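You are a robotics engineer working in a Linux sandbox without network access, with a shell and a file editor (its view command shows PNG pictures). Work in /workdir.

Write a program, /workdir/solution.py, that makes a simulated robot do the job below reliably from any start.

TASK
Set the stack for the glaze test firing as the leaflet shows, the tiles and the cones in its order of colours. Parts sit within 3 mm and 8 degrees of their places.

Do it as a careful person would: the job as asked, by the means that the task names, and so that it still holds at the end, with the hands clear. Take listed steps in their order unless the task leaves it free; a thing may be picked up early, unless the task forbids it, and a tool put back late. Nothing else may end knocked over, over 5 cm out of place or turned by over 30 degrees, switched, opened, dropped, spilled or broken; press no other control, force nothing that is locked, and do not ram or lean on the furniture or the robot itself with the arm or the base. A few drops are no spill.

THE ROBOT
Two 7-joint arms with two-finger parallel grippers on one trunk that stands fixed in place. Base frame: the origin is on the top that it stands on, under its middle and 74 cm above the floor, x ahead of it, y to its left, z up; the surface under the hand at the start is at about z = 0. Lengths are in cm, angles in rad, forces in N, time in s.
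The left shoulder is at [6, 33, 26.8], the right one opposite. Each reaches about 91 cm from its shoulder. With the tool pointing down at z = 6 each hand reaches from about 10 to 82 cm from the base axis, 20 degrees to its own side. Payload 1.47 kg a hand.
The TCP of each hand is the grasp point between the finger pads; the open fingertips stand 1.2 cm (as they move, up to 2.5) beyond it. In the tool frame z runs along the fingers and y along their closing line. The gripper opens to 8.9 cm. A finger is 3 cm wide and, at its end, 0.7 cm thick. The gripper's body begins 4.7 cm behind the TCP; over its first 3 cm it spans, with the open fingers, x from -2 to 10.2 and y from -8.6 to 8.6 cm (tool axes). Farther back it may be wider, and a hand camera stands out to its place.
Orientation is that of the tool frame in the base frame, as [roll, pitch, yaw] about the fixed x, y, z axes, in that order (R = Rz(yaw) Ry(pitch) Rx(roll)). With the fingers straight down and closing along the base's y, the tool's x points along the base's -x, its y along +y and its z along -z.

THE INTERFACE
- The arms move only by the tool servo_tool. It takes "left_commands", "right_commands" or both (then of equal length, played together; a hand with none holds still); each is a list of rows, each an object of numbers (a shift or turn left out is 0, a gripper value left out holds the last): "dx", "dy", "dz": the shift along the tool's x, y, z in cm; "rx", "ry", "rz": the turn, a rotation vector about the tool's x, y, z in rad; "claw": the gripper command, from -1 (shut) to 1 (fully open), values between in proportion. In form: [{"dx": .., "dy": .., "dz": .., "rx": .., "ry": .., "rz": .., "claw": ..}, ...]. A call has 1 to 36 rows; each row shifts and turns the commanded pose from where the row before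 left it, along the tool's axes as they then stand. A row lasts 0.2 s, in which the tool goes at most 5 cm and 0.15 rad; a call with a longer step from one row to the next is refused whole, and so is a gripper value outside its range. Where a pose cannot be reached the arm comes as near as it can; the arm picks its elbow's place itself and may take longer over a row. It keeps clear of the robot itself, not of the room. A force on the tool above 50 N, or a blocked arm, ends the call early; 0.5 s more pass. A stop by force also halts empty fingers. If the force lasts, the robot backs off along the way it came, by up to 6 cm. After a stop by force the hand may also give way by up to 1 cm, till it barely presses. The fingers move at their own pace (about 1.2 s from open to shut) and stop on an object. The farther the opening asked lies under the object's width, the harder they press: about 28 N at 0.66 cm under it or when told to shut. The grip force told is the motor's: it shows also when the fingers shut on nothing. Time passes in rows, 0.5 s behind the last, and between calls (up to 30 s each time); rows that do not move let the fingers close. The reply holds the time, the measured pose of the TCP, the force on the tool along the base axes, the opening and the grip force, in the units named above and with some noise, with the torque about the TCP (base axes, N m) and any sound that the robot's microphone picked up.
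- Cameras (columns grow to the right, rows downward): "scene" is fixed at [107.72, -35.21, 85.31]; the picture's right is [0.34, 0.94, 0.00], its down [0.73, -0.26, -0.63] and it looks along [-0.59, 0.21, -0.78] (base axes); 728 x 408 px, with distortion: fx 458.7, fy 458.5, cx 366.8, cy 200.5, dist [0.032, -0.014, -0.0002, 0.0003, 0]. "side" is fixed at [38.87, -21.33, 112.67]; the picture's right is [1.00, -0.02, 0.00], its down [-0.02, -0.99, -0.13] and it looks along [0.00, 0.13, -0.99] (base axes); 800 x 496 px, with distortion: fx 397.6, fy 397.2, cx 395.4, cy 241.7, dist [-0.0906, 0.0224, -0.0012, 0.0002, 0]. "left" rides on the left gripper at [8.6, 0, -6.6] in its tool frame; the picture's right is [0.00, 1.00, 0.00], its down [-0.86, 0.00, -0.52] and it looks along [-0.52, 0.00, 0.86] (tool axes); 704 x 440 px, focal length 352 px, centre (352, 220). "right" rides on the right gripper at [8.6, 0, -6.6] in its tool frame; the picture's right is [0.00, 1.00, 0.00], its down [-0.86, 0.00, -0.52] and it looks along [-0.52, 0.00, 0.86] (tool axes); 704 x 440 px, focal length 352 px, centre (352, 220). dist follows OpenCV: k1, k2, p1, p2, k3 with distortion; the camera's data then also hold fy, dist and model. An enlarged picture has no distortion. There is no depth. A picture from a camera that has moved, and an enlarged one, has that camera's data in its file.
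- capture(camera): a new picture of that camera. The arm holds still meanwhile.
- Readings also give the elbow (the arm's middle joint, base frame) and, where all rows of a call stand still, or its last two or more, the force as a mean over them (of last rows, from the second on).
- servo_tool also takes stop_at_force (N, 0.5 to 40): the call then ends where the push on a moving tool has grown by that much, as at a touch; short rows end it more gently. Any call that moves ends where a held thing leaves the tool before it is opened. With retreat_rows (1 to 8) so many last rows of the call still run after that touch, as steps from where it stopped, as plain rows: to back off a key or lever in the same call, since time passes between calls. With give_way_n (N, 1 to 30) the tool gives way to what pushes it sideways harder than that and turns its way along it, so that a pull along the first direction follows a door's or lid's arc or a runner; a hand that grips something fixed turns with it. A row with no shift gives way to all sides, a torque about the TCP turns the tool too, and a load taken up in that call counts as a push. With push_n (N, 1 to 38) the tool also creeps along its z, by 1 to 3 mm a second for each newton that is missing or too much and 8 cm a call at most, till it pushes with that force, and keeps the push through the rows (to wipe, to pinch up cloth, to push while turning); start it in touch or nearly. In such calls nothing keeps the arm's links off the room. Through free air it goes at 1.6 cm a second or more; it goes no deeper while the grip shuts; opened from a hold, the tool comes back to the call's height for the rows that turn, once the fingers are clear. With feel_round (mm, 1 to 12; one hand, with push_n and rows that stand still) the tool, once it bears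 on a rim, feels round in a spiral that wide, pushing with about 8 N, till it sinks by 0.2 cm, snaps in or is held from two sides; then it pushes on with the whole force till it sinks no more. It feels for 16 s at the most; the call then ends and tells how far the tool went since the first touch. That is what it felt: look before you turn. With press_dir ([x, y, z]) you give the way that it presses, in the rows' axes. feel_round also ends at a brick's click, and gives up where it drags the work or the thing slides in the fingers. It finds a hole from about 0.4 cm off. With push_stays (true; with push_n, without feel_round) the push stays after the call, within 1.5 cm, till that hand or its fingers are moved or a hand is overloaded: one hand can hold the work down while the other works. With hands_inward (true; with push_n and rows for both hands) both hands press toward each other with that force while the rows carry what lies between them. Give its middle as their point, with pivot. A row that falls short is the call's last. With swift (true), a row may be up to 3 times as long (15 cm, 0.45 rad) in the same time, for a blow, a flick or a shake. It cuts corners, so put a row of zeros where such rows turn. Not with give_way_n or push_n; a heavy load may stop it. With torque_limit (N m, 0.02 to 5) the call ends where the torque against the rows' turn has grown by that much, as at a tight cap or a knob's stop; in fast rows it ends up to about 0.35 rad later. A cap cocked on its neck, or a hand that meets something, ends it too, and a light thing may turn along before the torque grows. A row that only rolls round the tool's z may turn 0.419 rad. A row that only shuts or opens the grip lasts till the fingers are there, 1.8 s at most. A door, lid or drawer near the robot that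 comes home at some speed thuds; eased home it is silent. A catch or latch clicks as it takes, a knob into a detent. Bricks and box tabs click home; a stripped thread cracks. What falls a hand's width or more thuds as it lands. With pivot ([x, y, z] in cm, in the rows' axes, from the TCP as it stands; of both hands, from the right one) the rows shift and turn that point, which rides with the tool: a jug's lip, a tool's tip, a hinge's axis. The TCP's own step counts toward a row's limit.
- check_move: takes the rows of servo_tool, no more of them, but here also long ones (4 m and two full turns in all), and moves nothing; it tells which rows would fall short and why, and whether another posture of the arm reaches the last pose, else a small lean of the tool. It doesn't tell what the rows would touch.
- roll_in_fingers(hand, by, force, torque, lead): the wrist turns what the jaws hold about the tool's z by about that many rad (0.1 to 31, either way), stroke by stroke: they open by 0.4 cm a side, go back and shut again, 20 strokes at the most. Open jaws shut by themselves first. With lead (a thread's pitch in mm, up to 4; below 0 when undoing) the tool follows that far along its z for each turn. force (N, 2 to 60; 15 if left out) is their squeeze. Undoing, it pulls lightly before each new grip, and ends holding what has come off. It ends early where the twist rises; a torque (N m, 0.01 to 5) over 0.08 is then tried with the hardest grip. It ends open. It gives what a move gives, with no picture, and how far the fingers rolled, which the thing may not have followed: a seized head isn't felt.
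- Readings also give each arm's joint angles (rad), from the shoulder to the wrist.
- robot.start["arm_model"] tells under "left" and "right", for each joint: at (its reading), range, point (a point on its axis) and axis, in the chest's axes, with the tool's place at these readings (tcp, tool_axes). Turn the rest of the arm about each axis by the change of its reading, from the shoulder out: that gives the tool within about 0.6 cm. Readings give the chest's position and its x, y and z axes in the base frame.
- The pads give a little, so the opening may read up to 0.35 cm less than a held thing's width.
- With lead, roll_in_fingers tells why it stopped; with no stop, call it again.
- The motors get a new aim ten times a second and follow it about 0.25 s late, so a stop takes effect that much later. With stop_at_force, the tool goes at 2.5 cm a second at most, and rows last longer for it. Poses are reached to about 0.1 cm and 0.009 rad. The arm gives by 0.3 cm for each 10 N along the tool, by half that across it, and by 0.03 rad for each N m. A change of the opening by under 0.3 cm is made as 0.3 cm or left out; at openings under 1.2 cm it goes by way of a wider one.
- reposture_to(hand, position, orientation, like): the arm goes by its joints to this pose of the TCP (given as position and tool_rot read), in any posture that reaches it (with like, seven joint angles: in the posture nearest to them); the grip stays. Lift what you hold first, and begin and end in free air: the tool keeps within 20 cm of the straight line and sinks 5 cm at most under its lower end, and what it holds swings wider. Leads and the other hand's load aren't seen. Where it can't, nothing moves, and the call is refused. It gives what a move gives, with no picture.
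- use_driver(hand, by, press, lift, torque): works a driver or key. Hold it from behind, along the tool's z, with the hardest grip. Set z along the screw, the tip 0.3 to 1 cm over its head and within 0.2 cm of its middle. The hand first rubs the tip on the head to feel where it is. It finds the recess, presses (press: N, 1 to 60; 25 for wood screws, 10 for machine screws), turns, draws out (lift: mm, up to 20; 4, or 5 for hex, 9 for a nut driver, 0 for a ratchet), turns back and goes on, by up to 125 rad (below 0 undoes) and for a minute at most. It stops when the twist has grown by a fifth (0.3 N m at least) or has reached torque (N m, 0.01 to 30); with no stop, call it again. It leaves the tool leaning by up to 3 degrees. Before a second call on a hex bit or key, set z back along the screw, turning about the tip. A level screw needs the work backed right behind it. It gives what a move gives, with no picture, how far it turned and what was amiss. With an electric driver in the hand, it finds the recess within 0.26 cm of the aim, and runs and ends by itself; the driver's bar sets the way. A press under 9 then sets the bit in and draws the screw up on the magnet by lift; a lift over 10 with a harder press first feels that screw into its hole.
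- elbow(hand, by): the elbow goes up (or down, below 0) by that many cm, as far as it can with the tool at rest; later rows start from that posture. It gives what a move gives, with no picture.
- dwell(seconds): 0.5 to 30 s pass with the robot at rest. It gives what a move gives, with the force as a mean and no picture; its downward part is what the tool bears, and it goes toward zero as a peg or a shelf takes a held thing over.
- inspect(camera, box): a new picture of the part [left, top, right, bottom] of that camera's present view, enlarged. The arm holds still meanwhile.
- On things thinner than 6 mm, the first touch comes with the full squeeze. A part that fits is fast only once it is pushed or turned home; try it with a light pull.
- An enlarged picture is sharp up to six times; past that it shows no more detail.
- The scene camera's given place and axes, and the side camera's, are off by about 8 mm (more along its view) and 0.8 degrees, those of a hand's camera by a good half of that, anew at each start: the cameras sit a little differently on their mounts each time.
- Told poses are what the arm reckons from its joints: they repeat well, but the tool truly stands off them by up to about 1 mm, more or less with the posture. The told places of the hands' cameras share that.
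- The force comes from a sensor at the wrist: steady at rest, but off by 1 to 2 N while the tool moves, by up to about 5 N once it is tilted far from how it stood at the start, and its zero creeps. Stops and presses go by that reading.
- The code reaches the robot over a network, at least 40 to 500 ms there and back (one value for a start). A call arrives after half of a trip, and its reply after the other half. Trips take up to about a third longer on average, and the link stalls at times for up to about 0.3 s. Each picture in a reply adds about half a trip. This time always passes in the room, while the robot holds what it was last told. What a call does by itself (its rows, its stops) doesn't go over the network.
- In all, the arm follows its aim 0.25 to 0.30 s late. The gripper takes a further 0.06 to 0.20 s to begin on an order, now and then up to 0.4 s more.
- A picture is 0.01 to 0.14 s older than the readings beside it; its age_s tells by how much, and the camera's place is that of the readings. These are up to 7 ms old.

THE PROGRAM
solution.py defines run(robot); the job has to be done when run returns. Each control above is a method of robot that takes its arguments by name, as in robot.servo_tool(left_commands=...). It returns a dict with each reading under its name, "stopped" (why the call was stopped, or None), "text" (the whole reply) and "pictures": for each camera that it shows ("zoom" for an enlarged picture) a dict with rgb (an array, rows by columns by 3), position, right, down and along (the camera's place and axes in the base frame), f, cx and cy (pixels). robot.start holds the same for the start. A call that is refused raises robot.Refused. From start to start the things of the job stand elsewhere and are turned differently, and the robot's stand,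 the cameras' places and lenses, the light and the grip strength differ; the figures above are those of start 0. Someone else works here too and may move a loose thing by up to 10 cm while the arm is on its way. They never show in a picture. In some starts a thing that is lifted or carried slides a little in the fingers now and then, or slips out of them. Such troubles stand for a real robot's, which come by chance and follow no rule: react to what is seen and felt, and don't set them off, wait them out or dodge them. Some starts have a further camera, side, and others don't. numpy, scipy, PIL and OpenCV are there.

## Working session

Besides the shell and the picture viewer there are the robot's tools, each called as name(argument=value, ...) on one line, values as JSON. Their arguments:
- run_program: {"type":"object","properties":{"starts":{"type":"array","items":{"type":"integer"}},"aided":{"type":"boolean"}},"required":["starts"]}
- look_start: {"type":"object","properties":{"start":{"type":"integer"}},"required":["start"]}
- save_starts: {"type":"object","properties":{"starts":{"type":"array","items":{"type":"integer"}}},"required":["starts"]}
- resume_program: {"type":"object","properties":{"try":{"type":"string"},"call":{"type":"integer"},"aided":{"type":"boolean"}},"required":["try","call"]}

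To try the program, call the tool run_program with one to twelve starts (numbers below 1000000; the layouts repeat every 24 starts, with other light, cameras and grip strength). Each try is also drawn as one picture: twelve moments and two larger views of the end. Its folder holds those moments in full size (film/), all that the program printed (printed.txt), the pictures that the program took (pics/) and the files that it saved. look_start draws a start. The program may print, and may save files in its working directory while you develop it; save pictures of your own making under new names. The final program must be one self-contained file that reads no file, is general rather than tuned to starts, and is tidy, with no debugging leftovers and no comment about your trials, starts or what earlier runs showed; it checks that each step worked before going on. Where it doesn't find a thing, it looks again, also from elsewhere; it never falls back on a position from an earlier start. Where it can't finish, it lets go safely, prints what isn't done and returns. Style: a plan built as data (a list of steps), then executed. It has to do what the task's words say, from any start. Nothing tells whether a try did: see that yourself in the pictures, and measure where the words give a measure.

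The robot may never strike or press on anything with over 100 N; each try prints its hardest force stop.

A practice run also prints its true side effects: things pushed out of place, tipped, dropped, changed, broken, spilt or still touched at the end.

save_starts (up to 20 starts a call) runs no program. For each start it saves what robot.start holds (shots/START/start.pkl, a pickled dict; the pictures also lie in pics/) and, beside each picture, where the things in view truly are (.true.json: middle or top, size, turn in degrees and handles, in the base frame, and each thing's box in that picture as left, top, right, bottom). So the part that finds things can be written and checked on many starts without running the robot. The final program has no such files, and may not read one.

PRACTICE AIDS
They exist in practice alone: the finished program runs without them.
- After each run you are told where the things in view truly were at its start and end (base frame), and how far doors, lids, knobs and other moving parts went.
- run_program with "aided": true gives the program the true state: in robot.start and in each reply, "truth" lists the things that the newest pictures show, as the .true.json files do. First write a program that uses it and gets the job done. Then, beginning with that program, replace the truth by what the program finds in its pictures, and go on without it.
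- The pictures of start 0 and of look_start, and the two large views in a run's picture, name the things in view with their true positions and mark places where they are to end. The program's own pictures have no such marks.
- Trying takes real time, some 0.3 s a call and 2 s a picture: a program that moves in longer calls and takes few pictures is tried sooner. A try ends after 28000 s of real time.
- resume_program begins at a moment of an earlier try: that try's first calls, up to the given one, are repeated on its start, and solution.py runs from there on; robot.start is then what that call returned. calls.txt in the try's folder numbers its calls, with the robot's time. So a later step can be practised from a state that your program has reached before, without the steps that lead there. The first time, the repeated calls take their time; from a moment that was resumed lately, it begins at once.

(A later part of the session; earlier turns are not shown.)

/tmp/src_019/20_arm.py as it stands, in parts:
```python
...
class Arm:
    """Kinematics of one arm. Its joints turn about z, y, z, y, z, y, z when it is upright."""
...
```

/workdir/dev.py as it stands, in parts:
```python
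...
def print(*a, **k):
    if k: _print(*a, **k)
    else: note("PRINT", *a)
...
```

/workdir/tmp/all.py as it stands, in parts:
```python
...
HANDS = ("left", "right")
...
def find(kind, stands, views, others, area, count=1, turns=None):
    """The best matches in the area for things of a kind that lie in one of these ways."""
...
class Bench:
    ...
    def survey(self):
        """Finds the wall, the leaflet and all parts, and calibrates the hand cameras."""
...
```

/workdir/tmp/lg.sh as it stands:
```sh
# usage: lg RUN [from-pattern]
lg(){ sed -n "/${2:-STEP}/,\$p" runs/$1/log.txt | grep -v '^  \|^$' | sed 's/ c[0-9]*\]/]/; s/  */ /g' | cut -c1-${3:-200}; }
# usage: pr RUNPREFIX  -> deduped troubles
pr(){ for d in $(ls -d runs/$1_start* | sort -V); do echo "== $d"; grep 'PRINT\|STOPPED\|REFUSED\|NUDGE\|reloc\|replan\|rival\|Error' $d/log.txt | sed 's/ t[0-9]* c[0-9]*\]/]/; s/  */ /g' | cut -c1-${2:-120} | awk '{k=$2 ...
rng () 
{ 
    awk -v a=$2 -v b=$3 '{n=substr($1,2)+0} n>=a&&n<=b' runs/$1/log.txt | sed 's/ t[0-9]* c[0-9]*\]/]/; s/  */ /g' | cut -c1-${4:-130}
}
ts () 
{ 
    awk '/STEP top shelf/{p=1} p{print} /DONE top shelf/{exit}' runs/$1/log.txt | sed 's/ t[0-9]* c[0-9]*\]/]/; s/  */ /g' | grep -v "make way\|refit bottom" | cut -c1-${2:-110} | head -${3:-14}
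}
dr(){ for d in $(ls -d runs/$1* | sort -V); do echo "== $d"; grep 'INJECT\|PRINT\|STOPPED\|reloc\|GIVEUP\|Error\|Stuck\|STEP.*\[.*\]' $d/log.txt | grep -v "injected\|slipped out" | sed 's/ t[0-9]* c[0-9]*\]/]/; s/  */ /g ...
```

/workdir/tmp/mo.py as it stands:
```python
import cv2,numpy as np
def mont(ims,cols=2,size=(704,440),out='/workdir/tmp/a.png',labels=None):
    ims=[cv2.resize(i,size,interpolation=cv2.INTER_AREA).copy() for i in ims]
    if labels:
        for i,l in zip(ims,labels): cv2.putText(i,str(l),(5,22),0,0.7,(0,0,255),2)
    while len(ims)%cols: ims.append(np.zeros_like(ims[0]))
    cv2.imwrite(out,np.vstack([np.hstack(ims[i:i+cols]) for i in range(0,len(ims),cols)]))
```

```bash
cd /workdir && cat src/30_parts.py; sed -n 278,290p src/80_handler.py
```

```text
# --------------------------------------------------------------------------- the things

# Points along the edges of convex patches: the edge's direction, its two faces, and the
# middle, number and colour of its patch.
Edges = namedtuple("Edges", "points lines faces middles patches colours")


def edges_of(patches):
    rows = []
    for number, (colour, corners) in enumerate(patches):
        middle = corners.mean(0)
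        if np.ptp(corners[:, 2]) == 0:
            corners = np.vstack([corners, middle - (0, 0, 0.002)])
        hull = ConvexHull(corners)
        spacing = max(0.25, np.ptp(corners, axis=0).max() / 40)
        for face, k in itertools.product(range(len(hull.simplices)), range(3)):
            faces = hull.equations[[face, hull.neighbors[face, k]]]
            if face < hull.neighbors[face, k] and faces[0, :3] @ faces[1, :3] < 0.9995:
                a, b = corners[np.delete(hull.simplices[face], k)]
                count = max(1, round(length(b - a) / spacing))
                rows += [(a + (b - a) * (n + 0.5) / count, (b - a) / length(b - a), faces, middle,
                          number, colour or "") for n in range(count)]
    return Edges(*map(np.array, zip(*rows)))


# Where the jaws take a thing: a point between the pads, its width there along y, and how
# much worse this is than the best place.
Hold = namedtuple("Hold", "point width cost", defaults=[0])


class Kind:
    """The shape of a thing, with its origin in the middle of its foot.

    pieces and marks are (colour, corners), and bulk is what takes up room if the pieces do
    not. turns counts the turns about z that leave it the same (0: it is round); stands is its
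    pose before the job, and falls are the turns (axis, angle) with which it may lie after a fall.
    """

    def __init__(self, name, pieces, marks=(), turns=2, holds=(), stands=at(), falls=(), count=1, bulk=()):
        self.name, self.turns, self.holds = name, turns, holds
        self.falls = falls
        self.stands, self.count = stands, count
        self.solids = [Solid(corners) for corners in bulk or [corners for _, corners in pieces]]
        self.edges = edges_of([*pieces, *marks])
        self.corners = np.vstack([corners for _, corners in pieces])
        self.height = self.corners[:, 2].max()
        self.middle = np.array([0, 0, self.height / 2])
        self.radius = length(self.corners - self.middle).max()
        self.patches = [(colour, corners) for colour, corners in (*pieces, *marks) if colour]

    def skin(self):
        return skin(self.solids, max(1.2, self.radius / 6))


class Thing:
    """A thing of some kind at a pose. Once it stands in the stack, it knows its place there."""

    def __init__(self, kind, pose):
        self.kind, self.pose, self.place = kind, pose, None

    @property
    def middle(self):
        return self.pose[:3, :3] @ self.kind.middle + self.pose[:3, 3]

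    @property
    def solids(self):
        return [solid.moved(self.pose) for solid in self.kind.solids]


def solids_of(things):
    return [solid for thing in things for solid in thing.solids]


def symmetries(kind, round_count=24):
    count = kind.turns or round_count
    return frame(spin(2, np.arange(count) * 2 * np.pi / count))


def aligned(kind, pose, like):
    """The pose, turned by that symmetry of the kind which brings it nearest to another pose."""
    poses = pose @ symmetries(kind, 360)
    return poses[gap(poses, like)[1].argmin()]


def resting_poses(kind):
    """The poses in which a thing may stand or lie on something level, over the origin."""
    poses = [kind.stands]
    for fall in kind.falls:
        turn = frame(spin(*fall))
        poses.append(at(*-turn[:2, :3] @ kind.middle, -apply(turn, kind.corners)[:, 2].min()) @ turn)
    return poses


def triangle(side, z, x=0.0, y=0.0):
    return ring(side / np.sqrt(3), z, x, y, corners=3, start=np.pi / 2)


FLAT = (0, np.pi / 2)
BAR = (0.0, -0.2)
DOTS = [(0.0, 6.2), (-8.3, -6.2), (8.3, -6.2)]
SLOTS = [(-4.9, 0.0), (0.0, 0.0), (4.9, 0.0)]
SOCKETS = [(-3.2, -0.27), (0.0, -0.27), (3.2, -0.27)]

BOTTOM_SHELF = Kind(
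    "bottom shelf", [(None, slab(22, 18, (0, 1.6)))],
    [("white", slab(22, 18, (1.6,))), ("tan", slab(15.4, 3.8, (1.6,)) + (*BAR, 0))]
    + [("tan", ring(1.8, 1.6, x, y)) for x, y in DOTS], turns=1)
TOP_SHELF = Kind(
    "top shelf", [(None, slab(20.5, 16, (0, 0.9)))], [("white", slab(20.5, 16, (0.9,)))],
    stands=at(z=2.8))
SETTER = Kind(
    "setter", [("cream", slab(15, 3.4, (0, 2)))],
    [(None, slab(3.7, 0.9, (2.0,), x)) for x, _ in SLOTS],
    holds=[Hold((x, 0, 1.45), 3.4, abs(x)) for x in (0, -2.5, 2.5, -5, 5)])
TILES = {colour: Kind(
    f"{colour} tile", [(colour, slab(3.55, 0.77, (2.15, 5.95))), (None, slab(3.55, 0.77, (0, 2.15)))],
    holds=[Hold((0, 0, 3.9), 0.8)], stands=at(z=0.6), falls=[FLAT, (0, 0), (0, 1.1), (0, 2.0), (1, np.pi / 2)]) for colour in ("red", "green", "blue")}
PROP = Kind(
    "prop", [("cream", cylinder(1.5, 0, 5)), (None, cylinder(0.72, 5, 5.85))], turns=0,
    holds=[Hold((0, 0, 3.5), 3.0)], falls=[FLAT], count=3)
EXTENSION = Kind(
    "extension", [("tan", cylinder(1.5, 0, 2.8))], [(None, ring(0.78, 2.8))], turns=0,
    holds=[Hold((0, 0, 1.6), 3.0), Hold((0, 0, 2.2), 3.0, 4)], falls=[FLAT], count=3)
PLAQUE = Kind(
    "plaque", [("orange", slab(10.5, 3.6, (0, 1.6)))],
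    [(None, triangle(2.04, 1.6, x, y)) for x, y in SOCKETS], turns=1,
    holds=[Hold((x, 0, 1.35), 3.6, abs(x)) for x in (0, -2, 2, -4, 4)])
CONES = {colour: Kind(
    f"{colour} cone", [(colour, np.vstack([triangle(1.8, 0), triangle(1.8, 2.5), triangle(0.7, 6)]))],
    turns=3, holds=[Hold((0, 0.26, 2.55), 1.56), Hold((0, 0.2, 3.7), 1.35, 25)], falls=[FLAT]) for colour in ("yellow", "pink", "grey")}
CUP = Kind(
    "cup", [("teal", np.vstack([ring(2.49, 0), ring(2.72, 5.4)]))], [(None, ring(2.28, 5.4))], turns=0,
    holds=[Hold((0, 0, 3.2), 5.4)], falls=[(0, 1.53)])
# How deep a part sinks into or onto the one that takes it.
SINKS = {EXTENSION: 0.85, **dict.fromkeys(TILES.values(), 1.4), **dict.fromkeys(CONES.values(), 1.1)}
RACK = Kind("tile rack", [("brown", slab(18, 4.5, (0, 1.9)))])
CONE_STAND = Kind("cone stand", [("brown", slab(13, 3.8, (0, 2.3)))])
SHELF_REST = Kind("shelf rest", [("brown", slab(9.4, 10.2, (0, 2.8)))])
SHEET = np.array([(x, y, z) for x in (-21.05, 21.05) for y, z in ((0, 0.45), (15.05, 26.55))])
LEAFLET = Kind(
    "leaflet", [("white", np.vstack([SHEET, SHEET.mean(0) + (0, 0.01, 0)]))], turns=1,
    bulk=[np.vstack([SHEET, box((-21, 21), (0, 20), (0,))])])
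# The sheet's axes from its top left corner, and where on it the tiles and cones are drawn.
SHEET_AXES = frame(spin(0, -2.094), SHEET[1])
DRAWN_TILES = [(24.4, 6.0), (26.0, 6.35), (27.6, 6.65)]
DRAWN_CONES = [(16.4, 23.3), (17.4, 23.45), (18.45, 23.6)]



        self.bench.go(leg)
        self.check_hold(hand)
        self.hover(leg, place, target)
        across = at(yaw=np.arctan2(-target(0)[0, 1], target(0)[1, 1]))
        for hop in HOPS if sink else HOPS[:1]:
            aside = at(*across[:2, :2] @ hop)
            stopped = self.rig.glide(hand, [aside @ target(sink + 0.4), aside @ target(-0.35)], 0.12, TOUCH)
            high = (self.rig.tool(hand) @ load.pose - place.pose)[2, 3]
            note("  down", hop, round(high, 2), bool(stopped), self.rig.readings[hand + "_contact_force"])  #D
            self.check_hold(hand)
            if high < 0.5:
                break
```

```bash
cd /workdir && . tmp/lg.sh; rng 022_start25 213 248 170; echo ......; rng 022_start25 455 510 170
```

```text
[213] cover 3 0.03
[213] prop [(18.0, 26.0, 1.38), (15.0, 24.0, 0.69)]
[213] prop [(15.0, 21.0, 0.71)]
[213] sought [(15.9, 24.0, 1.6, 0.1, 0.51), (15.9, 24.0, 1.5, 0.0, 0.61)]
[213] relocated prop [ 2.5 7.2 -4.1] 0.0 ERR[-0.7 -0.54 0. ] 0.0
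[213] STEP prop left 27 [43.586 48.896 1.5 ]
[214] make way right [20.] [29.]
[219] track prop 0.7 0.69 92 [-0.02 0. ] ERR[-0.71 -0.55 0. ] 0.0
[221] track prop 0.77 0.6 88 [-0.03 -0. ] ERR[-0.74 -0.56 0. ] 0.0
[221] prop [(18.0, 26.0, 1.37)]
[221] rival 0.6 88 [-0.03 -0. ] ERR[-0.74 -0.56 0. ] 0.0
[222] PRINT prop 2: the left hand was stopped: stopped in row 7 (left hand): the force on the tool changed by as much as was asked; the commanded pose now lies on the row
[223] STEP prop left 64 [42.557 48.544 1.5 ]
[226] track prop 0.71 0.69 92 [ 0.17 -0.21] ERR[-0.69 -0.55 0. ] 0.0
[228] track prop 0.73 0.58 90 [-0.01 0.05] ERR[-0.69 -0.51 0. ] 0.0
[228] prop [(14.0, 22.0, 1.43)]
[228] rival 0.69 90 [-3.86 -3.13] ERR[-0.03 0.04 0. ] 0.0
[228] replan 4.975725290100099 3.138943412863721 -6.8270163395315215
[229] STEP prop left 11 [44. 46. 0.]
[232] track prop 0.73 0.78 135 [-0.02 -0.06] ERR[-0.04 -0.04 0. ] 0.0
[234] track prop 0.78 0.77 132 [-0.04 -0.02] ERR[-0.09 -0.06 0. ] 0.0
[237] PRINT prop 2: the left hand falls short.
[238] STEP prop left 51 [44. 46. 0.]
[241] track prop 0.75 0.76 135 [0.01 0.02] ERR[-0.08 -0.03 0. ] 0.0
[243] track prop 0.77 0.76 132 [ 0.01 -0. ] ERR[-0.07 -0.04 0. ] 0.0
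[246] PRINT prop 2: the left hand falls short.
[247] STEP prop left 65 [46.843 46.688 1.5 ]
......
[455] in hand [0.95, 0.92, 0.92, 0.16] [-0. 0. 0.] [-0. 0. 0.] ERR[ 0.07 0.04 -0.02] 0.0
[455] refit bottom shelf 0.87 480 [-0.02 -0.01] ERR[ 0.02 -0.03 0. ] -0.5
[455] refit prop 0.73 196 [0.01 0.01] ERR[ 0.06 0.01 -0.07] 0.0
[455] hover 1 [-0. -0.04]
[456] down (0, 0) -0.01 True [1.0, 1.4, 0.9]
[460] refit bottom shelf 0.87 272 [-0.03 0. ] ERR[-0.01 -0.03 0. ] -0.6
[460] refit prop 0.56 27 [-0.02 -0.06] ERR[ 0.03 -0.04 -0.07] 0.0
[460] refit extension 0.89 86 [-0.01 0.02] ERR[-0.06 -0.01 0. ] 0.0
[460] DONE extension 2 [0.03]
[460] STEP extension left 11 direct
[463] track extension 0.75 0.89 100 [-0.03 -0.06] ERR[0.07 0.02 0. ] 0.0
[466] PRINT extension 3: the left hand falls short.
[467] STEP extension left 12 direct
[470] track extension 0.77 0.87 100 [ 0.01 -0.01] ERR[0.08 0.02 0. ] 0.0
[473] PRINT extension 3: the left hand falls short.
[474] STEP extension left 14 direct
[477] track extension 0.66 0.75 101 [-0.03 0.04] ERR[0.06 0.06 0. ] 0.0
[480] PRINT extension 3: the left hand falls short.
[480] STEP extension left 51 direct
[484] track extension 0.74 0.87 100 [ 0. -0.04] ERR[0.06 0.02 0. ] 0.0
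[487] PRINT extension 3: the left hand falls short.
[488] STEP extension left 52 direct
[491] track extension 0.76 0.89 100 [-0. 0.02] ERR[0.06 0.04 0. ] 0.0
[495] track extension 0.68 0.87 96 [ 0.02 -0.04] ERR[ 0.08 -0. 0. ] 0.0
[498] PRINT extension 3: the left hand falls short.
[499] STEP extension left 54 direct
[502] track extension 0.67 0.75 101 [-0.04 0.03] ERR[0.04 0.03 0. ] 0.0
[505] PRINT extension 3: the left hand falls short.
[505] PRINT extension 3: no way to reach the extension.
[505] PRINT extension 3: no way to reach the extension.
[505] Traceback (most recent call last):
```

```bash
cd /workdir && cat src/60_rig.py; cat tmp/lib.py | head -120
```

```text
# ----------------------------------------------------------------------- driving the arms

class Rig:
    """The arms and cameras, with their latest readings and what each hand holds."""

    def __init__(self, robot):
        self.robot, self.readings, self.tools = robot, {}, {}
        self.read(robot.start)
        self.mounts = {hand: [] for hand in HANDS}      # the camera in the tool's axes, per picture
        self.arms = {hand: Arm(robot.start, hand) for hand in HANDS}
        self.cameras = {name: Camera() for name in ("scene", *HANDS)}
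        self.aims = {hand: self.tool(hand) for hand in HANDS}
        self.loads = dict.fromkeys(HANDS)       # things with their poses in the tool's axes

    def call(self, control, **arguments):
        try:
            reply = getattr(self.robot, control)(**arguments)
        except self.robot.Refused as refusal:
            raise Trouble(f"the robot refused: {refusal}") from refusal
        self.read(reply)
        return reply

    def read(self, reply):
        self.readings.update(reply)
        for hand in HANDS if "left_position" in reply else ():
            turn = Rotation.from_euler("xyz", reply[f"{hand}_tool_rot"]).as_matrix()
            self.tools[hand] = frame(turn, reply[f"{hand}_position"])

    def tool(self, hand):
        return self.tools[hand]

    def posture(self, hand):
        return self.readings[f"{hand}_joint angles"] * self.arms[hand].sign

    def width(self, hand):
        return float(np.clip(self.readings[f"{hand}_width"], 0, FULL_OPENING))

    def carried(self, hands=HANDS):
        """What these hands hold, in the base frame."""
        return [Thing(self.loads[hand].kind, self.tool(hand) @ self.loads[hand].pose)
                for hand in hands if self.loads[hand]]

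    def screens(self, hand=None, posture=None, loaded=True):
        """The robot as it stands, or with one arm in another posture."""
        solids, centres, radii = MAST + solids_of(self.carried() if loaded else []), [], []
        for name, arm in self.arms.items():
            q = posture if name == hand else self.posture(name)
            tool = arm.tool(q) if name == hand else self.tool(name)
            gripper = finger_solids(round(self.width(name), 1)) + HAND_SOLIDS[:2]
            solids += arm.column + [solid.moved(tool) for solid in gripper]
            centres.append(arm.spheres(q[None])[0][0, arm.links < 7])
            radii.append(arm.radii[arm.links < 7])
        return Screens(solids, np.vstack(centres), np.concatenate(radii))

    def view(self, name, picture=None):
        """A camera's view. A hand's picture also tells just where the tool stood for it."""
        picture = picture or self.call("capture", camera=name)["pictures"][name]
        view = View(picture, self.cameras[name], self.screens(), self.screens(loaded=False))
        if name in HANDS:
            self.mounts[name].append(inverse(self.tools[name]) @ view.told)
            mount = np.median(self.mounts[name], 0)
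            mount = frame(Rotation.from_matrix(mount[:3, :3]).as_matrix(), mount[:3, 3])
            self.tools[name] = view.told @ inverse(mount)
        return view

    def enlarged(self, view, point):
        """A new view from where that one has just been taken, enlarged round a point."""
        name = next(name for name, camera in self.cameras.items() if camera is view.camera)
        size = np.array(view.rgb.shape[1::-1]) // 4
        corner = (view.project(point)[0].ravel() - size / 2).clip(0, 3 * size).astype(int)
        reply = self.call("inspect", camera=name, box=np.r_[corner, corner + size].tolist())
        return self.view(name, reply["pictures"]["zoom"])

    def jaws(self, hand, width):
        """Opens or shuts the jaws to a width; with 0 they grip."""
        self.call("servo_tool", **{f"{hand}_commands": [{"claw": 2 * width / FULL_OPENING - 1}]})

    def on_aim(self, hand):
        distance, angle = gap(self.aims[hand], self.tool(hand))
        return distance < 0.15 and angle < 0.014

    def glide(self, hand, poses, pace, guard=None):
        """Moves the tool through the poses, pace cm a row. Returns why it stopped, or None.

        The rows go on from the last aim, unless the tool stands well off it.
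        """
        rows, here = [], self.aims[hand] if self.on_aim(hand) else self.tool(hand)
        for pose in poses:
            distance, angle = gap(here, pose)
            count = max(1, int(np.ceil(max(distance / pace, angle / min(0.12, 0.06 * pace)))))
            path = [between(here, pose, n / count) for n in range(count + 1)]
            for a, b in itertools.pairwise(path):
                step = inverse(a) @ b
                values = (*step[:3, 3], *rotation_vector(step[:3, :3]))
                rows.append(dict(zip(("dx", "dy", "dz", "rx", "ry", "rz"), map(float, values))))
            here = pose
        options, self.aims[hand] = {"stop_at_force": guard} if guard else {}, here
        for n in range(0, len(rows), 36):
            stopped = self.call("servo_tool", **{f"{hand}_commands": rows[n:n + 36]}, **options)["stopped"]
            if stopped:
                return stopped
        return None

    def slew(self, hand, posture):
        """Leads the tool along the way of a swing, for when the robot refuses that."""
        return self.glide(hand, self.arms[hand].tool(np.linspace(self.posture(hand), posture, 12)[1:]), 2.5)

    def swing(self, hand, posture):
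        """Moves the arm by its joints. Returns why it stopped, or None."""
        arm = self.arms[hand]
        tool = self.aims[hand] = arm.tool(posture)
        return self.call("reposture_to", hand=hand, position=tool[:3, 3].tolist(),
                         orientation=Rotation.from_matrix(tool[:3, :3]).as_euler("xyz").tolist(),
                         like=(posture * arm.sign).tolist())["stopped"]


import glob,pickle,time,sys,json
sys.path.insert(0,'/workdir/tmp')
from mo import mont
from tr import truth
exec(compile(''.join(open(f).read() for f in sorted(glob.glob('/workdir/src/*.py'))),'/workdir/tmp/all.py','exec'))
open('/workdir/tmp/all.py','w').write(''.join(open(f).read() for f in sorted(glob.glob('/workdir/src/*.py'))))
np.set_printoptions(precision=3,suppress=True,linewidth=170,legacy="1.25")
def note(*a): print(*a)
NAMES={'marked bottom shelf':BOTTOM_SHELF,'spigot prop':PROP,'prop extension':EXTENSION,'slotted tile setter':SETTER,'thin top shelf':TOP_SHELF,'cone plaque':PLAQUE,'trial cup':CUP}
NAMES.update({f'{c} trial tile':k for c,k in TILES.items()});NAMES.update({f'{c} witness cone':k for c,k in CONES.items()})
def true_things(T):
    out=[]
    for t in T:
        k=NAMES[t['name']];c=t['centre']
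        P=at(c[0],c[1],t['foot_top_z'][0],np.radians(t['yaw']))
        out.append(Thing(k,P))
    return out
def start(s): return pickle.load(open(f'/workdir/shots/{s}/start.pkl','rb'))
def screens_of(st):
    C=[];R=[];S=[]
    for h in HANDS:
        a=Arm(st,h);q=np.array(st[h+'_joint angles'])*a.sign;c,T=a.spheres(q[None]);C.append(c[0]);R.append(a.radii)
        S+=[s.moved(T[0]) for s in finger_solids(8.9)+HAND_SOLIDS[:2]]
    return Screens(S,np.vstack(C),np.concatenate(R))
PAL=dict(table=(60,110,60),white=(255,255,255),cream=(150,220,240),tan=(60,140,200),brown=(30,50,100),orange=(0,100,255),red=(0,0,200),green=(0,220,0),blue=(255,0,0),yellow=(0,240,240),pink=(200,100,255),grey=(128,128,128),teal=(160,160,0),black=(0,0,0))
def classes(v):
    im=np.zeros(v.bins.shape+(3,))
    for c in COLOURS: im+=CHANCES[c][v.bins][...,None]*PAL[c]
    return im.astype(np.uint8)
def draw(v,things,k=2,im=None):
    im=cv2.resize(v.rgb[...,::-1] if im is None else im,None,fx=k,fy=k,interpolation=cv2.INTER_CUBIC)
    for t in things:
        sc=Screens([s for o in things if o is not t for s in o.solids])
        i,P,n,c,_=edges_in_view(v,t.kind,t.pose,sc)
        for u,cc in zip((v.project(P)[0]+.5)*k-.5,c): cv2.circle(im,(int(u[0]*16),int(u[1]*16)),14,(255,0,255) if cc else (255,255,0),-1,cv2.LINE_AA,4)
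    return im
def record(run):
    out=[];n=0
    with open(f'/workdir/runs/{run}/rec.pkl','rb') as f:
        while True:
            try: name,k,r=pickle.load(f)
            except Exception: return out
            if name!='start' and not isinstance(r,str): n+=1
            out.append((n,name,k,r))

class FakeRobot:
    class Refused(Exception): pass
    def __init__(s,st): s.start=st
def load_run(run,upto=None):
    """rig and list of (call, name, View) of a run"""
    rec=record(run); st=dict(rec[0][3])
    files=sorted(glob.glob(f'/workdir/runs/{run}/pics/*.png'))
    for n in st['pictures']: st['pictures'][n]['rgb']=cv2.imread(f'/workdir/runs/{run}/pics/000_{n}.png')[...,::-1].copy()
    files=[f for f in files if not f.split('/')[-1].startswith('000')]
    rig=Rig(FakeRobot(st)); out=[(0,n,rig.view(n,st['pictures'][n])) for n in rig.cameras]
    for n,name,k,r in rec[1:]:
        if isinstance(r,str): continue
        if upto is not None and n>upto: break
        rig.read(r)
        for cam,p in r.get('pictures',{}).items():
            f=files.pop(0); p['rgb']=cv2.imread(f)[...,::-1].copy()
            out.append((n,k['camera'],rig.view(k['camera'],p)))
    for name,c in rig.cameras.items(): c.balance([v for _,m,v in out if m==name])
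    return rig,out
KINDS={k.name:k for k in [BOTTOM_SHELF,LEAFLET,RACK,CONE_STAND,SHELF_REST,*LOOSE_KINDS]}
def true_pose(t):
    k=NAMES[t['name']];c=t['centre'];P=at(c[0],c[1],t['foot_top_z'][0],np.radians(t['yaw']))
    return k,P
def load_bench(run,upto=None,survey=None):
    rig,vs=load_run(run,upto); b=Bench(rig); S=pickle.load(open(f'/workdir/runs/{survey or run}/survey.pkl','rb'))
    b.things=[Thing(KINDS[n],p) for n,p in S['things']]; b.table=Table(*S['table']); b.floor=0.
    for n,(p,t) in S['cams'].items(): rig.cameras[n].pose=p; rig.cameras[n].table=t
    b.views=[v for _,_,v in vs]; b.first_views={n:v for _,n,v in vs[:3]}
    for v,p in zip(b.views,S['views']): v.pose=p
    return b
def layout(s):
    S=pickle.load(open(f'/workdir/tmp/lay/{s}.pkl','rb')); rig=Rig(FakeRobot(start(s))); b=Bench(rig); rig.read(S['readings'])
    b.things=[Thing(KINDS[n],p) for n,p in S['things']]; b.table=Table(*S['table']); b.floor=0.
    return b
_layout=layout
def layout(s):
    b=_layout(s)
    for t in b.things: t.pose[2,3]=t.kind.stands[2,3]
    return b
LAY=[s for s in range(24) if s!=22]
def plan(b):
    B=b.of_kind(BOTTOM_SHELF)[0].pose
    P=[(SETTER,at(*BAR,1.6))]+[(TILES[c],at(*BAR,1.6)@at(*s,.6)) for c,s in zip(('blue','green','red'),SLOTS)]+[(PROP,at(*d,1.6)) for d in DOTS]+[(EXTENSION,at(*d,6.6)) for d in DOTS]+[(TOP_SHELF,at(z=9.4)),(PLAQUE,at(-2,-3.6,10.3))]+[(CONES[c],at(-2,-3.6,10.3)@at(*s,.5)) for c,s in zip(('yellow','pink','grey'),SOCKETS)]+[(CUP,at(2,3,10.3))]
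    return [(k,B@p) for k,p in P]
def stage(s,name,skip=0):
    b=layout(s);done=[]
    for k,goal in plan(b):
        th=[t for t in b.of_kind(k) if t not in done][0];done.append(th)
        if k.name==name:
            if not skip: return b,th,goal,done
            skip-=1
        th.pose=goal
def off(t): return ''
def state(run,call,dump):
    """bench at a call, things from a dump; carried top shelf from truth"""
    b=load_bench(run,call); S=pickle.load(open(f'/workdir/runs/{run}/{dump}.pkl','rb')); b.things=[Thing(KINDS[n],p) for n,p in S['things']]
    R=[r for n,_,_,r in record(run) if n<=call and not isinstance(r,str)]
    b.rig.read(R[-1]); T=[r['truth'] for r in R if r.get('truth')]
    b.T=T[-1] if T else None
    return b
def hold(b,hand,kind=TOP_SHELF):
    th=b.of_kind(kind)[0]; b.things.remove(th); t=[t for t in b.T if NAMES.get(t['name']) is kind][0]
    th.pose=inverse(b.rig.tool(hand))@at(*t['centre'][:2],t['centre'][2]-kind.height/2,np.radians(t['yaw'])); b.rig.loads[hand]=th
```

```bash
cd /workdir && cat > tmp/t51.py <<'EOF'
import sys; sys.path.insert(0,'/workdir/tmp')
import pickle, numpy as np
np.set_printoptions(precision=2,suppress=True,linewidth=200)
def record(run):
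    out=[];n=0
    with open(f'/workdir/runs/{run}/rec.pkl','rb') as f:
        while True:
            try: name,k,r=pickle.load(f)
            except Exception: return out
            if name!='start' and not isinstance(r,str): n+=1
            out.append((n,name,k,r))
run,lo,hi=sys.argv[1],int(sys.argv[2]),int(sys.argv[3]); W=int(sys.argv[4]) if len(sys.argv)>4 else 260
for n,name,k,r in record(run):
    if lo<=n<=hi and name!='capture':
        if isinstance(r,str): print(n,name,'REF',r[:W]); continue
        h=k.get('hand') or ('left' if 'left_commands' in k else 'right')
        t=r['text']; t=t[:t.find('t:')] if 't:' in t else t
        print(n,name[:5],h[0],len(k.get(h+'_commands',[])),np.array(r[h+'_position']),np.array(r[h+'_joint angles']),'w',r[h+'_width'],np.array(r[h+'_contact_force']),t.replace('\n',' ')[:W])
EOF
python tmp/t51.py 022_start25 461 473 400; python tmp/t51.py 022_start25 233 238 400
```

```text
461 servo l 1 [28.09 10.21 19.19] [ 1.89 -0.86 -0.93  2.56 -0.69  1.27  2.06] w 4.35 [1.1 1.  0. ] 
462 repos l 0 [11.88 47.18  9.19] [ 0.68 -0.75 -1.81  2.45 -0.46  1.71 -2.61] w 4.35 [0.9 1.  0.2] 
464 servo l 6 [ 9.4 43.   6.4] [ 0.59 -0.74 -1.83  2.62 -0.53  1.6  -2.59] w 4.35 [0.9 1.  0.2] 
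465 servo l 1 [ 9.4  43.01  6.41] [ 0.59 -0.74 -1.83  2.62 -0.53  1.6  -2.59] w 4.35 [1.  1.  0.3] 
466 servo l 1 [ 9.4  43.01  6.41] [ 0.59 -0.74 -1.83  2.62 -0.53  1.6  -2.59] w 4.35 [1.1 1.  0.2] 
467 servo l 12 [11.73 47.01 14.49] [ 0.52 -0.69 -1.59  2.45 -0.36  1.83 -2.63] w 4.35 [0.8 0.8 0.1] 
468 servo l 1 [11.72 47.01 14.46] [ 0.52 -0.69 -1.59  2.45 -0.36  1.83 -2.63] w 4.35 [0.7 0.9 0. ] 
469 repos l 0 [ 8.23 48.12  9.13] [ 0.29 -0.67 -1.84  2.47 -0.34  1.62 -2.6 ] w 4.35 [0.9 1.1 0.6] 
471 servo l 6 [ 8.28 42.4   5.87] [ 0.21 -0.67 -1.86  2.67 -0.41  1.47 -2.58] w 4.35 [0.8 1.2 0.3] 
472 servo l 1 [ 8.28 42.42  5.84] [ 0.21 -0.67 -1.86  2.67 -0.41  1.47 -2.58] w 4.35 [0.7 1.2 0.2] 
473 servo l 1 [ 8.28 42.42  5.84] [ 0.21 -0.67 -1.86  2.67 -0.41  1.47 -2.58] w 4.35 [0.6 0.9 0.2] 
233 servo l 6 [17.08 24.66  5.71] [ 1.85 -0.83 -1.48  2.78  2.51 -0.78 -1.43] w 4.35 [0.7 0.4 0.2] 
235 servo l 9 [17.12 24.62  4.88] [ 1.88 -0.83 -1.52  2.78  2.49 -0.76 -1.42] w 4.35 [0.3 0.5 0.4] 
236 servo l 6 [17.12 24.62  4.88] [ 1.88 -0.83 -1.52  2.78  2.49 -0.76 -1.42] w 4.35 [0.5 0.5 0.2] 
237 servo l 6 [17.12 24.62  4.88] [ 1.88 -0.83 -1.52  2.78  2.49 -0.76 -1.42] w 4.35 [0.6 0.5 0.3] 
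238 servo l 12 [19.59 26.74 11.94] [ 1.68 -0.91 -1.28  2.67  2.62 -1.04 -1.52] w 4.35 [0.5 0.4 0.2] 
```

```bash
cd /workdir && cat > tmp/t52.py <<'EOF'
from lib import *
for run in sys.argv[1:]:
    R=record(run); st=R[0][3]
    print(run,'shoulders',[Arm(st,h).shoulder for h in HANDS])
    S=pickle.load(open(f'/workdir/runs/{run}/survey.pkl','rb'))
    print([(n,*p[:2,3].round(1)) for n,p in S['things'] if n in('prop','extension')])
EOF
cd tmp && python t52.py 022_start25 016_start1; cat ../src/20_arm.py | sed -n 1,169p
```

```text
022_start25 shoulders [array([ 5.99, 33.01, 26.81]), array([  5.99, -32.99,  26.81])]
[('prop', 15.3, 20.3), ('prop', 29.1, 18.0), ('prop', 54.9, 33.6), ('extension', 18.8, 3.8), ('extension', 22.7, 19.5), ('extension', 8.3, 41.1)]
016_start1 shoulders [array([ 6.  , 32.99, 26.8 ]), array([  6.  , -33.01,  26.8 ])]
[('prop', 15.3, 20.2), ('prop', 29.1, 17.9), ('prop', 54.9, 33.6), ('extension', 18.8, 3.7), ('extension', 22.7, 19.4), ('extension', 8.2, 41.0)]
# --------------------------------------------------------------------------- the robot

FULL_OPENING = 8.9
# Spheres that cover the right arm, as (link, from, to, radius, count) in the axes of each
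# link. The left arm is its mirror image.
ARM_SPHERES = [
    (2, (0, 7, 0), (0, 7, 11), 6.0, 3), (2, (0, 0, 12), (0, 0, 22), 5.3, 3),
    (3, (2.5, 1, 26), (5.25, 2, 29.3), 5.9, 2),
    (4, (0, -6, 0), (-7.75, -6, 7.5), 5.7, 3), (4, (-7.75, 0, 8), (-7.75, 0, 21), 5.0, 4),
    (5, (0, -4, -10), (0, -6, 0), 4.7, 3),
    (6, (0, 1, 0), (0, 1, 0), 5.0, 1), (6, (-7.6, 0, -2), (-7.6, 0, 8), 4.7, 3),
    (7, (0, 0, -12.5), (0, 0, -7), 5.5, 2), (7, (-6, 0, -10.5), (-9.2, 0, -8.3), 2.4, 2),
    (7, (0, -4.5, -4.5), (0, 4.5, -4.5), 3.2, 2), (7, (0, -1.5, 0), (0, 1.5, 0), 3.0, 2),
]
HAND_CAMERA = frame(spin(1, -0.543) @ spin(2, np.pi / 2), (8.6, 0, -6.6))


def fingertip_reach(width):
    """How far the fingertips stand beyond the TCP at an opening."""
    return np.sqrt(5.5 ** 2 - (width / 2 - 0.9) ** 2) - 3.0


@functools.cache
def finger_solids(width):
    """Pad, finger and knuckle on either side, in tool axes."""
    tip, inner = fingertip_reach(width), width / 2
    elbow_y, elbow_z = inner + 5.25 - 0.1 * width, -3.4 - 0.4 * width
    shapes = [
        np.vstack([box((-1.6, 1.6), (inner, inner + 0.7), (tip,)),
                   box((-1.6, 1.6), (inner, inner + 1.3), (tip - 1.0, tip - 4.1))]),
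        box((-1.6, 1.6), (inner + 0.5, inner + 2.0), (tip - 3.8, -4.8)),
        np.vstack([box((-0.7, 0.7), (inner + 1.5,), (tip - 4.0,)),
                   box((-0.7, 0.7), (elbow_y,), (elbow_z + 0.3, elbow_z - 0.5)),
                   box((-0.7, 0.7), (4.5,), (-5.0, elbow_z - 2.0))]),
    ]
    return [Solid(shape * (1, side, 1)) for shape in shapes for side in (1, -1)]


HAND_SOLIDS = [Solid(corners) for corners in (
    np.vstack([slab(4.8, 9.8, (-4.8,)), slab(5.8, 10.4, (-9,)), slab(7.5, 8.8, (-15.6,))]),
    box((-5.8, -3.0), (-1.8, 1.8), (-8.2, -12.0)),
    np.vstack([box((7.5, 10.9), (-1.3, 1.3), (-6.6, -10.0)), box((3.0,), (-0.5, 0.5), (-12.8,))]),
    box((-1, 1), (-5.6, 5.6), (-15.6, -17.6)),
)]


def skin(solids, spacing):
    """Points about that far apart along all lines between the corners of the solids."""
    points = []
    for solid in solids:
        lines = [np.linspace(a, b, int(length(b - a) / spacing) + 2)
                 for a, b in itertools.combinations(solid.corners, 2)]
        inner = np.vstack(lines)
        inner = inner[solid.distance(inner) > -0.05]
        inner = np.vstack([solid.corners, inner])
        first = np.unique(np.floor(inner / spacing), axis=0, return_index=True)[1]
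        points.append(inner[np.union1d(first, np.arange(len(solid.corners)))])
    return np.vstack(points)


@functools.cache
def hand_skin(width):
    """Points that cover the gripper, and the room that each should have beyond a finger's."""
    fingers = finger_solids(width)
    parts = skin(fingers[:2], 1.0), skin(fingers[2:], 1.5), skin(HAND_SOLIDS, 2.4)
    return np.vstack(parts), np.repeat([0, 0.2, 0.4], [len(part) for part in parts])


class Arm:
    """Kinematics of one arm. Its joints turn about z, y, z, y, z, y, z when it is upright."""

    def __init__(self, start, hand):
        model = start["arm_model"][hand]
        chest = np.array(start["chest axes"]).T
        points = np.array(model["point"]) @ chest.T + start["chest position"]
        axes = np.array(model["axis"]) @ chest.T
        tool = frame(chest @ np.array(model["tool_axes"]).T,
                     chest @ model["tcp"] + start["chest position"])
        for joint in range(6, -1, -1):
            back = Rotation.from_rotvec(-model["at"][joint] * axes[joint]).as_matrix()
            undo = frame(back, points[joint] - back @ points[joint])
            points[joint:], axes[joint:] = apply(undo, points[joint:]), axes[joint:] @ back.T
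            tool = undo @ tool
        self.sign = np.sign(axes.sum(1))
        self.limits = np.sort(np.array(model["range"]) * self.sign[:, None], axis=1)
        self.shoulder = points[1]
        foot = dict(x=self.shoulder[0], y=self.shoulder[1], corners=12)
        self.column = [Solid(cylinder(5.4, 0, 32.5, **foot)), Solid(cylinder(6.6, 0, 1.5, **foot)),
                       Solid(box((-10, 0), (-3, 3), (0, 5)) + self.shoulder * (1, 1, 0))]
        self.upper, self.fore, self.wrist = (
            (b - a) * (1, 0, 1) for a, b in
            ((points[1], points[3]), (points[3], points[5]), (points[5], tool[:3, 3])))
        self.tool_axes = tool[:3, :3].round()
        self.links = np.concatenate([[s[0]] * s[4] for s in ARM_SPHERES])
        self.centres = np.vstack([np.linspace(s[1], s[2], s[4]) for s in ARM_SPHERES])
        self.centres[:, 1] *= 1 if hand == "right" else -1
        self.radii = np.concatenate([[s[3]] * s[4] for s in ARM_SPHERES])

    def chain(self, q):
        """For postures (n, 7): the axes and origin of each link, and the tool's pose."""
        turns = [spin(2, q[:, 0])]
        for joint in range(1, 7):
            turns.append(turns[-1] @ spin(1 if joint % 2 else 2, q[:, joint]))
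        shoulder = np.broadcast_to(self.shoulder, (len(q), 3))
        elbow = shoulder + turns[2] @ self.upper
        wrist = elbow + turns[3] @ self.fore
        tcp = wrist + turns[5] @ self.wrist
        origins = np.stack([shoulder, shoulder, shoulder, elbow, wrist, wrist, tcp], 1)
        return np.stack(turns, 1), origins, frame(turns[6] @ self.tool_axes, tcp)

    def tool(self, q):
        return self.chain(np.atleast_2d(q))[2].reshape(np.shape(q)[:-1] + (4, 4))

    def spheres(self, q):
        """The centres of the covering spheres (n, m, 3), and the tool's pose."""
        turns, origins, tool = self.chain(q)
        link = self.links - 1
        return origins[:, link] + np.einsum("nmij,mj->nmi", turns[:, link], self.centres), tool

    def room_in_joints(self, q):
        return np.minimum(q - self.limits[:, 0], self.limits[:, 1] - q).min(-1)

    def postures(self, poses, samples=48):
        """Postures that reach the poses, for many angles of the last joint: (pose index, q)."""
        last = np.tile(np.linspace(*self.limits[6] * 0.97, samples), len(poses))
        index = np.repeat(np.arange(len(poses)), samples)
        sixth = poses[index, :3, :3] @ self.tool_axes.T @ spin(2, -last)
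        reach = poses[index, :3, 3] - sixth @ self.wrist - self.shoulder
        upper, fore = length(self.upper), length(self.fore)
        bend = (length(reach) ** 2 - upper ** 2 - fore ** 2) / (2 * upper * fore)
        index, last, sixth, reach, bend = (
            a[np.abs(bend) < 1] for a in (index, last, sixth, reach, bend))
        elbow = (np.arccos(bend) + np.arctan2(self.upper[0], self.upper[2])
                 - np.arctan2(self.fore[0], self.fore[2]))
        span = self.upper + spin(1, elbow) @ self.fore
        lean = np.arctan2(span[:, 0], span[:, 2])
        line = (spin(2, np.arctan2(reach[:, 1], reach[:, 0]))
                @ spin(1, np.arccos(reach[:, 2] / length(reach))))
        # The elbow swivels about that line until the forearm is square to the sixth axis.
        x, y, z = np.einsum("nji,nj->in", line, sixth[:, :, 1])
        ratio = -z / (np.tan(elbow - lean) * np.hypot(x, y) + 1e-12)
        found = []
        for side, flip in itertools.product((1, -1), repeat=2):
            swivel = np.arctan2(y, x) + side * np.arccos(ratio.clip(-1, 1))
            third = line @ spin(2, swivel) @ spin(1, -lean)
            rest = np.swapaxes(third @ spin(1, elbow), 1, 2) @ sixth
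            q = np.c_[np.arctan2(flip * third[:, 1, 2], flip * third[:, 0, 2]),
                      flip * np.arccos(third[:, 2, 2].clip(-1, 1)),
                      np.arctan2(flip * third[:, 2, 1], -flip * third[:, 2, 0]), elbow,
                      np.arctan2(-rest[:, 0, 1], rest[:, 1, 1]),
                      np.arctan2(-rest[:, 2, 0], rest[:, 2, 2]), last]
            good = (np.abs(ratio) < 1) & (self.room_in_joints(q) > 0.06)
            found.append((index[good], q[good]))
        return tuple(np.concatenate(column) for column in zip(*found))

    def follow(self, q, poses, rounds=3):
        """The postures after small steps to the poses with the least joint motion."""
        for _ in range(rounds):
            turns, origins, tool = self.chain(q)
            axes = np.stack([turns[:, j, :, 1 if j % 2 else 2] for j in range(7)], 1)
            jacobian = np.concatenate([np.cross(axes, tool[:, None, :3, 3] - origins), 20 * axes], 2)
            turn = np.cross(tool[:, :3, :3], poses[:, :3, :3], axis=1).sum(2) / 2
            error = np.concatenate([poses[:, :3, 3] - tool[:, :3, 3], 20 * turn], 1)
            normal = np.swapaxes(jacobian, 1, 2) @ jacobian + 0.3 * np.eye(6)
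            step = (jacobian @ np.linalg.solve(normal, error[..., None]))[..., 0]
            q = q + step.clip(-0.4, 0.4)
        return q
```

```bash
cd /workdir && cat src/50_space.py
```

```text
# ------------------------------------------------------------------------ room to move in

TRAVEL_ROOM = 2.0       # kept around the hand and its load on free moves
TIGHT_ROOM = 0.15       # kept around the fingers beside a part
ARM_ROOM = 1.2          # kept around the arm's links on top of either
LOW_ELBOW = 1.2         # past this lean of the upper arm the robot raises its elbow by itself
BENT_WRIST = 0.3        # the robot finds no way to a wrist that is straighter than this
COLUMN_ROOM = 3.0       # the robot keeps the body of a hand this far from its arm's column
FAR = 5.0               # more room than this does not matter

# The camera mast between the arms, and the space behind the robot's table.
MAST = [Solid(corners) for corners in (
    cylinder(5.1, 0, 4.2, corners=12), cylinder(3.8, 4, 7.2, corners=12),
    box((-11, 7.7), (-3, 3), (6.8, 9.7)),
    np.vstack([ring(2.3, 9, x=-1, corners=8), ring(2.3, 70, x=-15.6, corners=8)]),
    box((-24, 8), (-10, 10), (62, 100)))]
BEHIND = Solid(box((-100, -28), (-100, 100), (-1, 32)))


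def wall_solids(wall):
    """The wall and the shelf on it, from the pose of the table's back edge (x into the wall)."""
    return [Solid(box(xs, (-200, 200), zs)).moved(wall)
            for xs, zs in (((1, 100), (-10, 200)), ((-21, 100), (71, 200)))]


def nearest(solids, points, reach):
    """Each point's distance from the solids, up to that reach."""
    distance = np.full(len(points), float(reach))
    order = np.argsort(points[:, 2])
    x, y, z = points[order].T
    for solid in solids:
        low, high = solid.low - reach, solid.high + reach
        a, b = np.searchsorted(z, (low[2], high[2]))
        near = order[a:b][(x[a:b] > low[0]) & (x[a:b] < high[0])
                          & (y[a:b] > low[1]) & (y[a:b] < high[1])]
        if len(near):
            distance[near] = np.minimum(distance[near], solid.distance(points[near]))
    return distance


class Space:
    """The room that an arm has among solids, above a floor and beside the other arm's spheres.

    load is what the hand holds, as a thing in the tool's axes.
    """

    def __init__(self, arm, solids, spheres, width, load=None, floor=0.0):
        self.arm, self.solids, self.spheres, self.floor, self.load = arm, solids, spheres, floor, load
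        self.points, self.extra = hand_skin(round(width, 1))
        self.body, self.bulk = self.points[self.extra == self.extra.max()], HAND_SOLIDS[:3]
        if load:
            more = apply(load.pose, load.kind.skin)
            self.points, self.extra = np.vstack([self.points, more]), np.r_[self.extra, 0 * more[:, 0]]
            self.bulk = self.bulk + load.solids
        self.peaks = np.vstack([s.corners[::len(s.corners) // 9 + 1] for s in solids])

    def hand_room(self, tools):
        points = apply(tools, self.points)
        room = nearest(self.solids + self.arm.column, points.reshape(-1, 3), TRAVEL_ROOM + 1)
        room = np.minimum(room.reshape(points.shape[:2]), points[..., 2] - self.floor) - self.extra
        pose, peak = np.nonzero(length(self.peaks - tools[:, None, :3, 3]) < 25)
        local = np.einsum("nji,nj->ni", tools[pose, :3, :3], self.peaks[peak] - tools[pose, :3, 3])
        body = apply(tools, self.body)
        column = self.arm.column[0].distance(body.reshape(-1, 3)).reshape(body.shape[:2])
        room = np.hstack([room, column - COLUMN_ROOM]).min(1)
        np.minimum.at(room, pose, nearest(self.bulk, local, TRAVEL_ROOM + 1))
        return room

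    def arm_room(self, q):
        centres, tools = self.arm.spheres(q)
        links, radii = self.arm.links, self.arm.radii
        outer = centres[:, links < 7]
        room = nearest(self.solids, outer.reshape(-1, 3), FAR + 7).reshape(outer.shape[:2])
        room = np.minimum(room, outer[..., 2] - self.floor * (links[links < 7] > 4))
        room = (room - radii[links < 7]).min(1)
        outer = centres[:, (links > 4) & (links < 7)]
        column = self.arm.column[0].distance(outer.reshape(-1, 3)).reshape(outer.shape[:2])
        room = np.minimum(room, column.min(1) - 5)
        if self.load:
            corners = apply(tools @ self.load.pose, self.load.kind.corners[:8])
            centres = np.concatenate([centres, corners], 1)
            links, radii = np.r_[links, [7] * 8], np.r_[radii, [1] * 8]
        for these, (those, sizes) in (
                (links > 0, self.spheres),
                (links > 5, (centres[:, links < 4], radii[links < 4] - 1)),
                (links > 6, (centres[:, links == 4], radii[links == 4] - 1))):
            apart = length(centres[:, these, None] - those[..., None, :, :])
            room = np.minimum(room, (apart - radii[these, None] - sizes).min((1, 2)))
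        return room - ARM_ROOM

    def room(self, q):
        room = self.arm_room(q)
        free = room > -2
        if free.any():
            room[free] = np.minimum(room[free], self.hand_room(self.arm.tool(q[free])))
        return room

    def lean(self, tools):
        """How far a shelf in the hand leans; any other load may lean as it likes."""
        if not self.load or self.load.kind is not TOP_SHELF:
            return np.zeros(len(tools))
        return np.arccos((tools @ self.load.pose)[:, 2, 2].clip(-1, 1))

    def passable(self, starts, ends):
        """Which of these straight moves of the joints are clear and keep to the arm's rules."""
        first, last = self.arm.tool(starts)[:, :3, 3], self.arm.tool(ends)[:, :3, 3]
        rooms = np.c_[self.room(starts), self.room(ends)] - 0.3
        sweep = np.abs(ends - starts) @ (40, 40, 30, 30, 15, 15, 8)
        good = (starts[:, 5] * ends[:, 5] > 0) | (self.load is None)
        for parts in 2 ** np.arange(1, 8):
            index = np.repeat(np.flatnonzero(good & (sweep / parts > 1.5)), parts // 2)
            if not len(index):
                break
            share = np.resize(np.arange(1, parts, 2) / parts, len(index))[:, None]
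            q = starts[index] + share * (ends - starts)[index]
            tools, a, b = self.arm.tool(q), first[index], last[index]
            tcp = tools[:, :3, 3]
            along = np.sum((tcp - a) * (b - a), axis=1) / (length(b - a) ** 2 + 1e-6)
            fine = ((length(tcp - a - along.clip(0, 1)[:, None] * (b - a)) < 16)
                    & (tcp[:, 2] > np.minimum(a[:, 2], b[:, 2]) - 3.5) & (self.lean(tools) < 0.2))
            good[index[~fine]] = False
            needed = (rooms[index] + 0.05 * sweep[index, None] * np.c_[share, 1 - share]).min(1)
            index, q, needed = (a[good[index]] for a in (index, q, needed))
            if len(index):
                good[index[self.room(q) < needed.clip(max=TRAVEL_ROOM)]] = False
        return good

    def raised(self, q, height):
        tools = self.arm.tool(q)
        for share in (0.25, 0.5, 0.75, 1):
            q = self.arm.follow(q, at(z=height * share) @ tools, 1)
        return q

    def waypoints(self, start, goal, spread, random):
        """Free postures scattered round the way between two postures."""
        ends = np.array([start, goal])
        high = [self.raised(ends, height) for height in (6, 12, 22)]
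        share = random.uniform(0, 1, (90, 1)).round(1)
        q = high[1][0] + share * (high[1][1] - high[1][0]) + random.normal(0, spread, (90, 7))
        for _ in range(4 if self.load and self.load.kind is TOP_SHELF else 0):
            loads = self.arm.tool(q) @ self.load.pose
            level = frame(spin(2, np.arctan2(loads[:, 1, 0], loads[:, 0, 0])), loads[:, :3, 3])
            q = self.arm.follow(q, level @ inverse(self.load.pose), 2)
        q = np.vstack([*high, q])
        q = q[(self.arm.room_in_joints(q) > 0.12) & (self.lean(self.arm.tool(q)) < 0.05)
              & (np.abs(q[:, 1]) < max(LOW_ELBOW, *np.abs(ends[:, 1]))) & (np.abs(q[:, 5]) > BENT_WRIST)]
        return q[self.room(q) > TRAVEL_ROOM + 0.4] if len(q) else q

    def route(self, start, goal, random, direct=True):
        """Postures that lead from start to goal by clear moves, or None."""
        if direct and self.passable(start[None], goal[None])[0]:
            return [goal]
        if self.load and start[5] * goal[5] < 0:
            return None
        trees = [[(0.0, [start])], [(0.0, [goal])]]
        tried = {(0, 0)}
        for spread in (0.15, 0.3, 0.45, 0.6, 0.8, 0.5, 1.0, 0.7, 1.2):
            samples = self.waypoints(start, goal, spread, random)
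            for tree in trees if len(samples) else ():
                costs, tips = np.array([c for c, _ in tree]), np.array([p[-1] for _, p in tree])
                prices = travel_time(samples[:, None], tips)
                parents = (prices + 0.2 * costs).argmin(1)
                for n in np.flatnonzero(self.passable(tips[parents], samples)):
                    cost, path = tree[parents[n]]
                    tree.append((cost + prices[n, parents[n]], path + [samples[n]]))
            (out, a), (back, b) = ((np.array([c for c, _ in t]), np.array([p[-1] for _, p in t]))
                                   for t in trees)
            joins = travel_time(a[:, None], b)
            ranking = np.argsort(joins * 2 + out[:, None] + back, axis=None)
            pairs = (divmod(int(n), len(b)) for n in ranking)
            pairs = list(itertools.islice((pair for pair in pairs if pair not in tried), 80))
            tried.update(pairs)
            i, j = np.reshape(pairs, (-1, 2)).T.astype(int)
            joined = self.passable(a[i], b[j]) if pairs else np.zeros(0, bool)
            if joined.any():
                best = np.where(joined, joins[i, j] + out[i] + back[j], np.inf).argmin()
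                return self.shortened(trees[0][i[best]][1] + trees[1][j[best]][1][::-1], direct)
        return None

    def shortened(self, path, direct):
        """The path without its start and without the postures that can be left out."""
        path, kept, here = np.array(path), [], 0
        while here < len(path) - 1:
            clear = self.passable(np.tile(path[here], (len(path) - here - 1, 1)), path[here + 1:])
            clear[-1] &= direct or here > 0
            here += 1 + max(np.flatnonzero(clear), default=0)
            kept.append(path[here])
        return kept


def easy(arm, q):
    """Which postures the robot readily takes and leaves."""
    return (arm.room_in_joints(q) > 0.25) & (np.abs(q[:, 1]) < LOW_ELBOW) & (q[:, 5] > BENT_WRIST)


def travel_time(a, b):
    """About how many seconds a move between postures takes; the wrist is slow to bend over."""
    change = np.abs(a - b)
    return (1.2 * change.any(-1) + 0.8 * change.max(-1) + 0.5 * change @ (1, 1, 0.8, 0.8, 0.5, 0.5, 0.1)
            + 5 * (a[..., 5] * b[..., 5] < 0))
```

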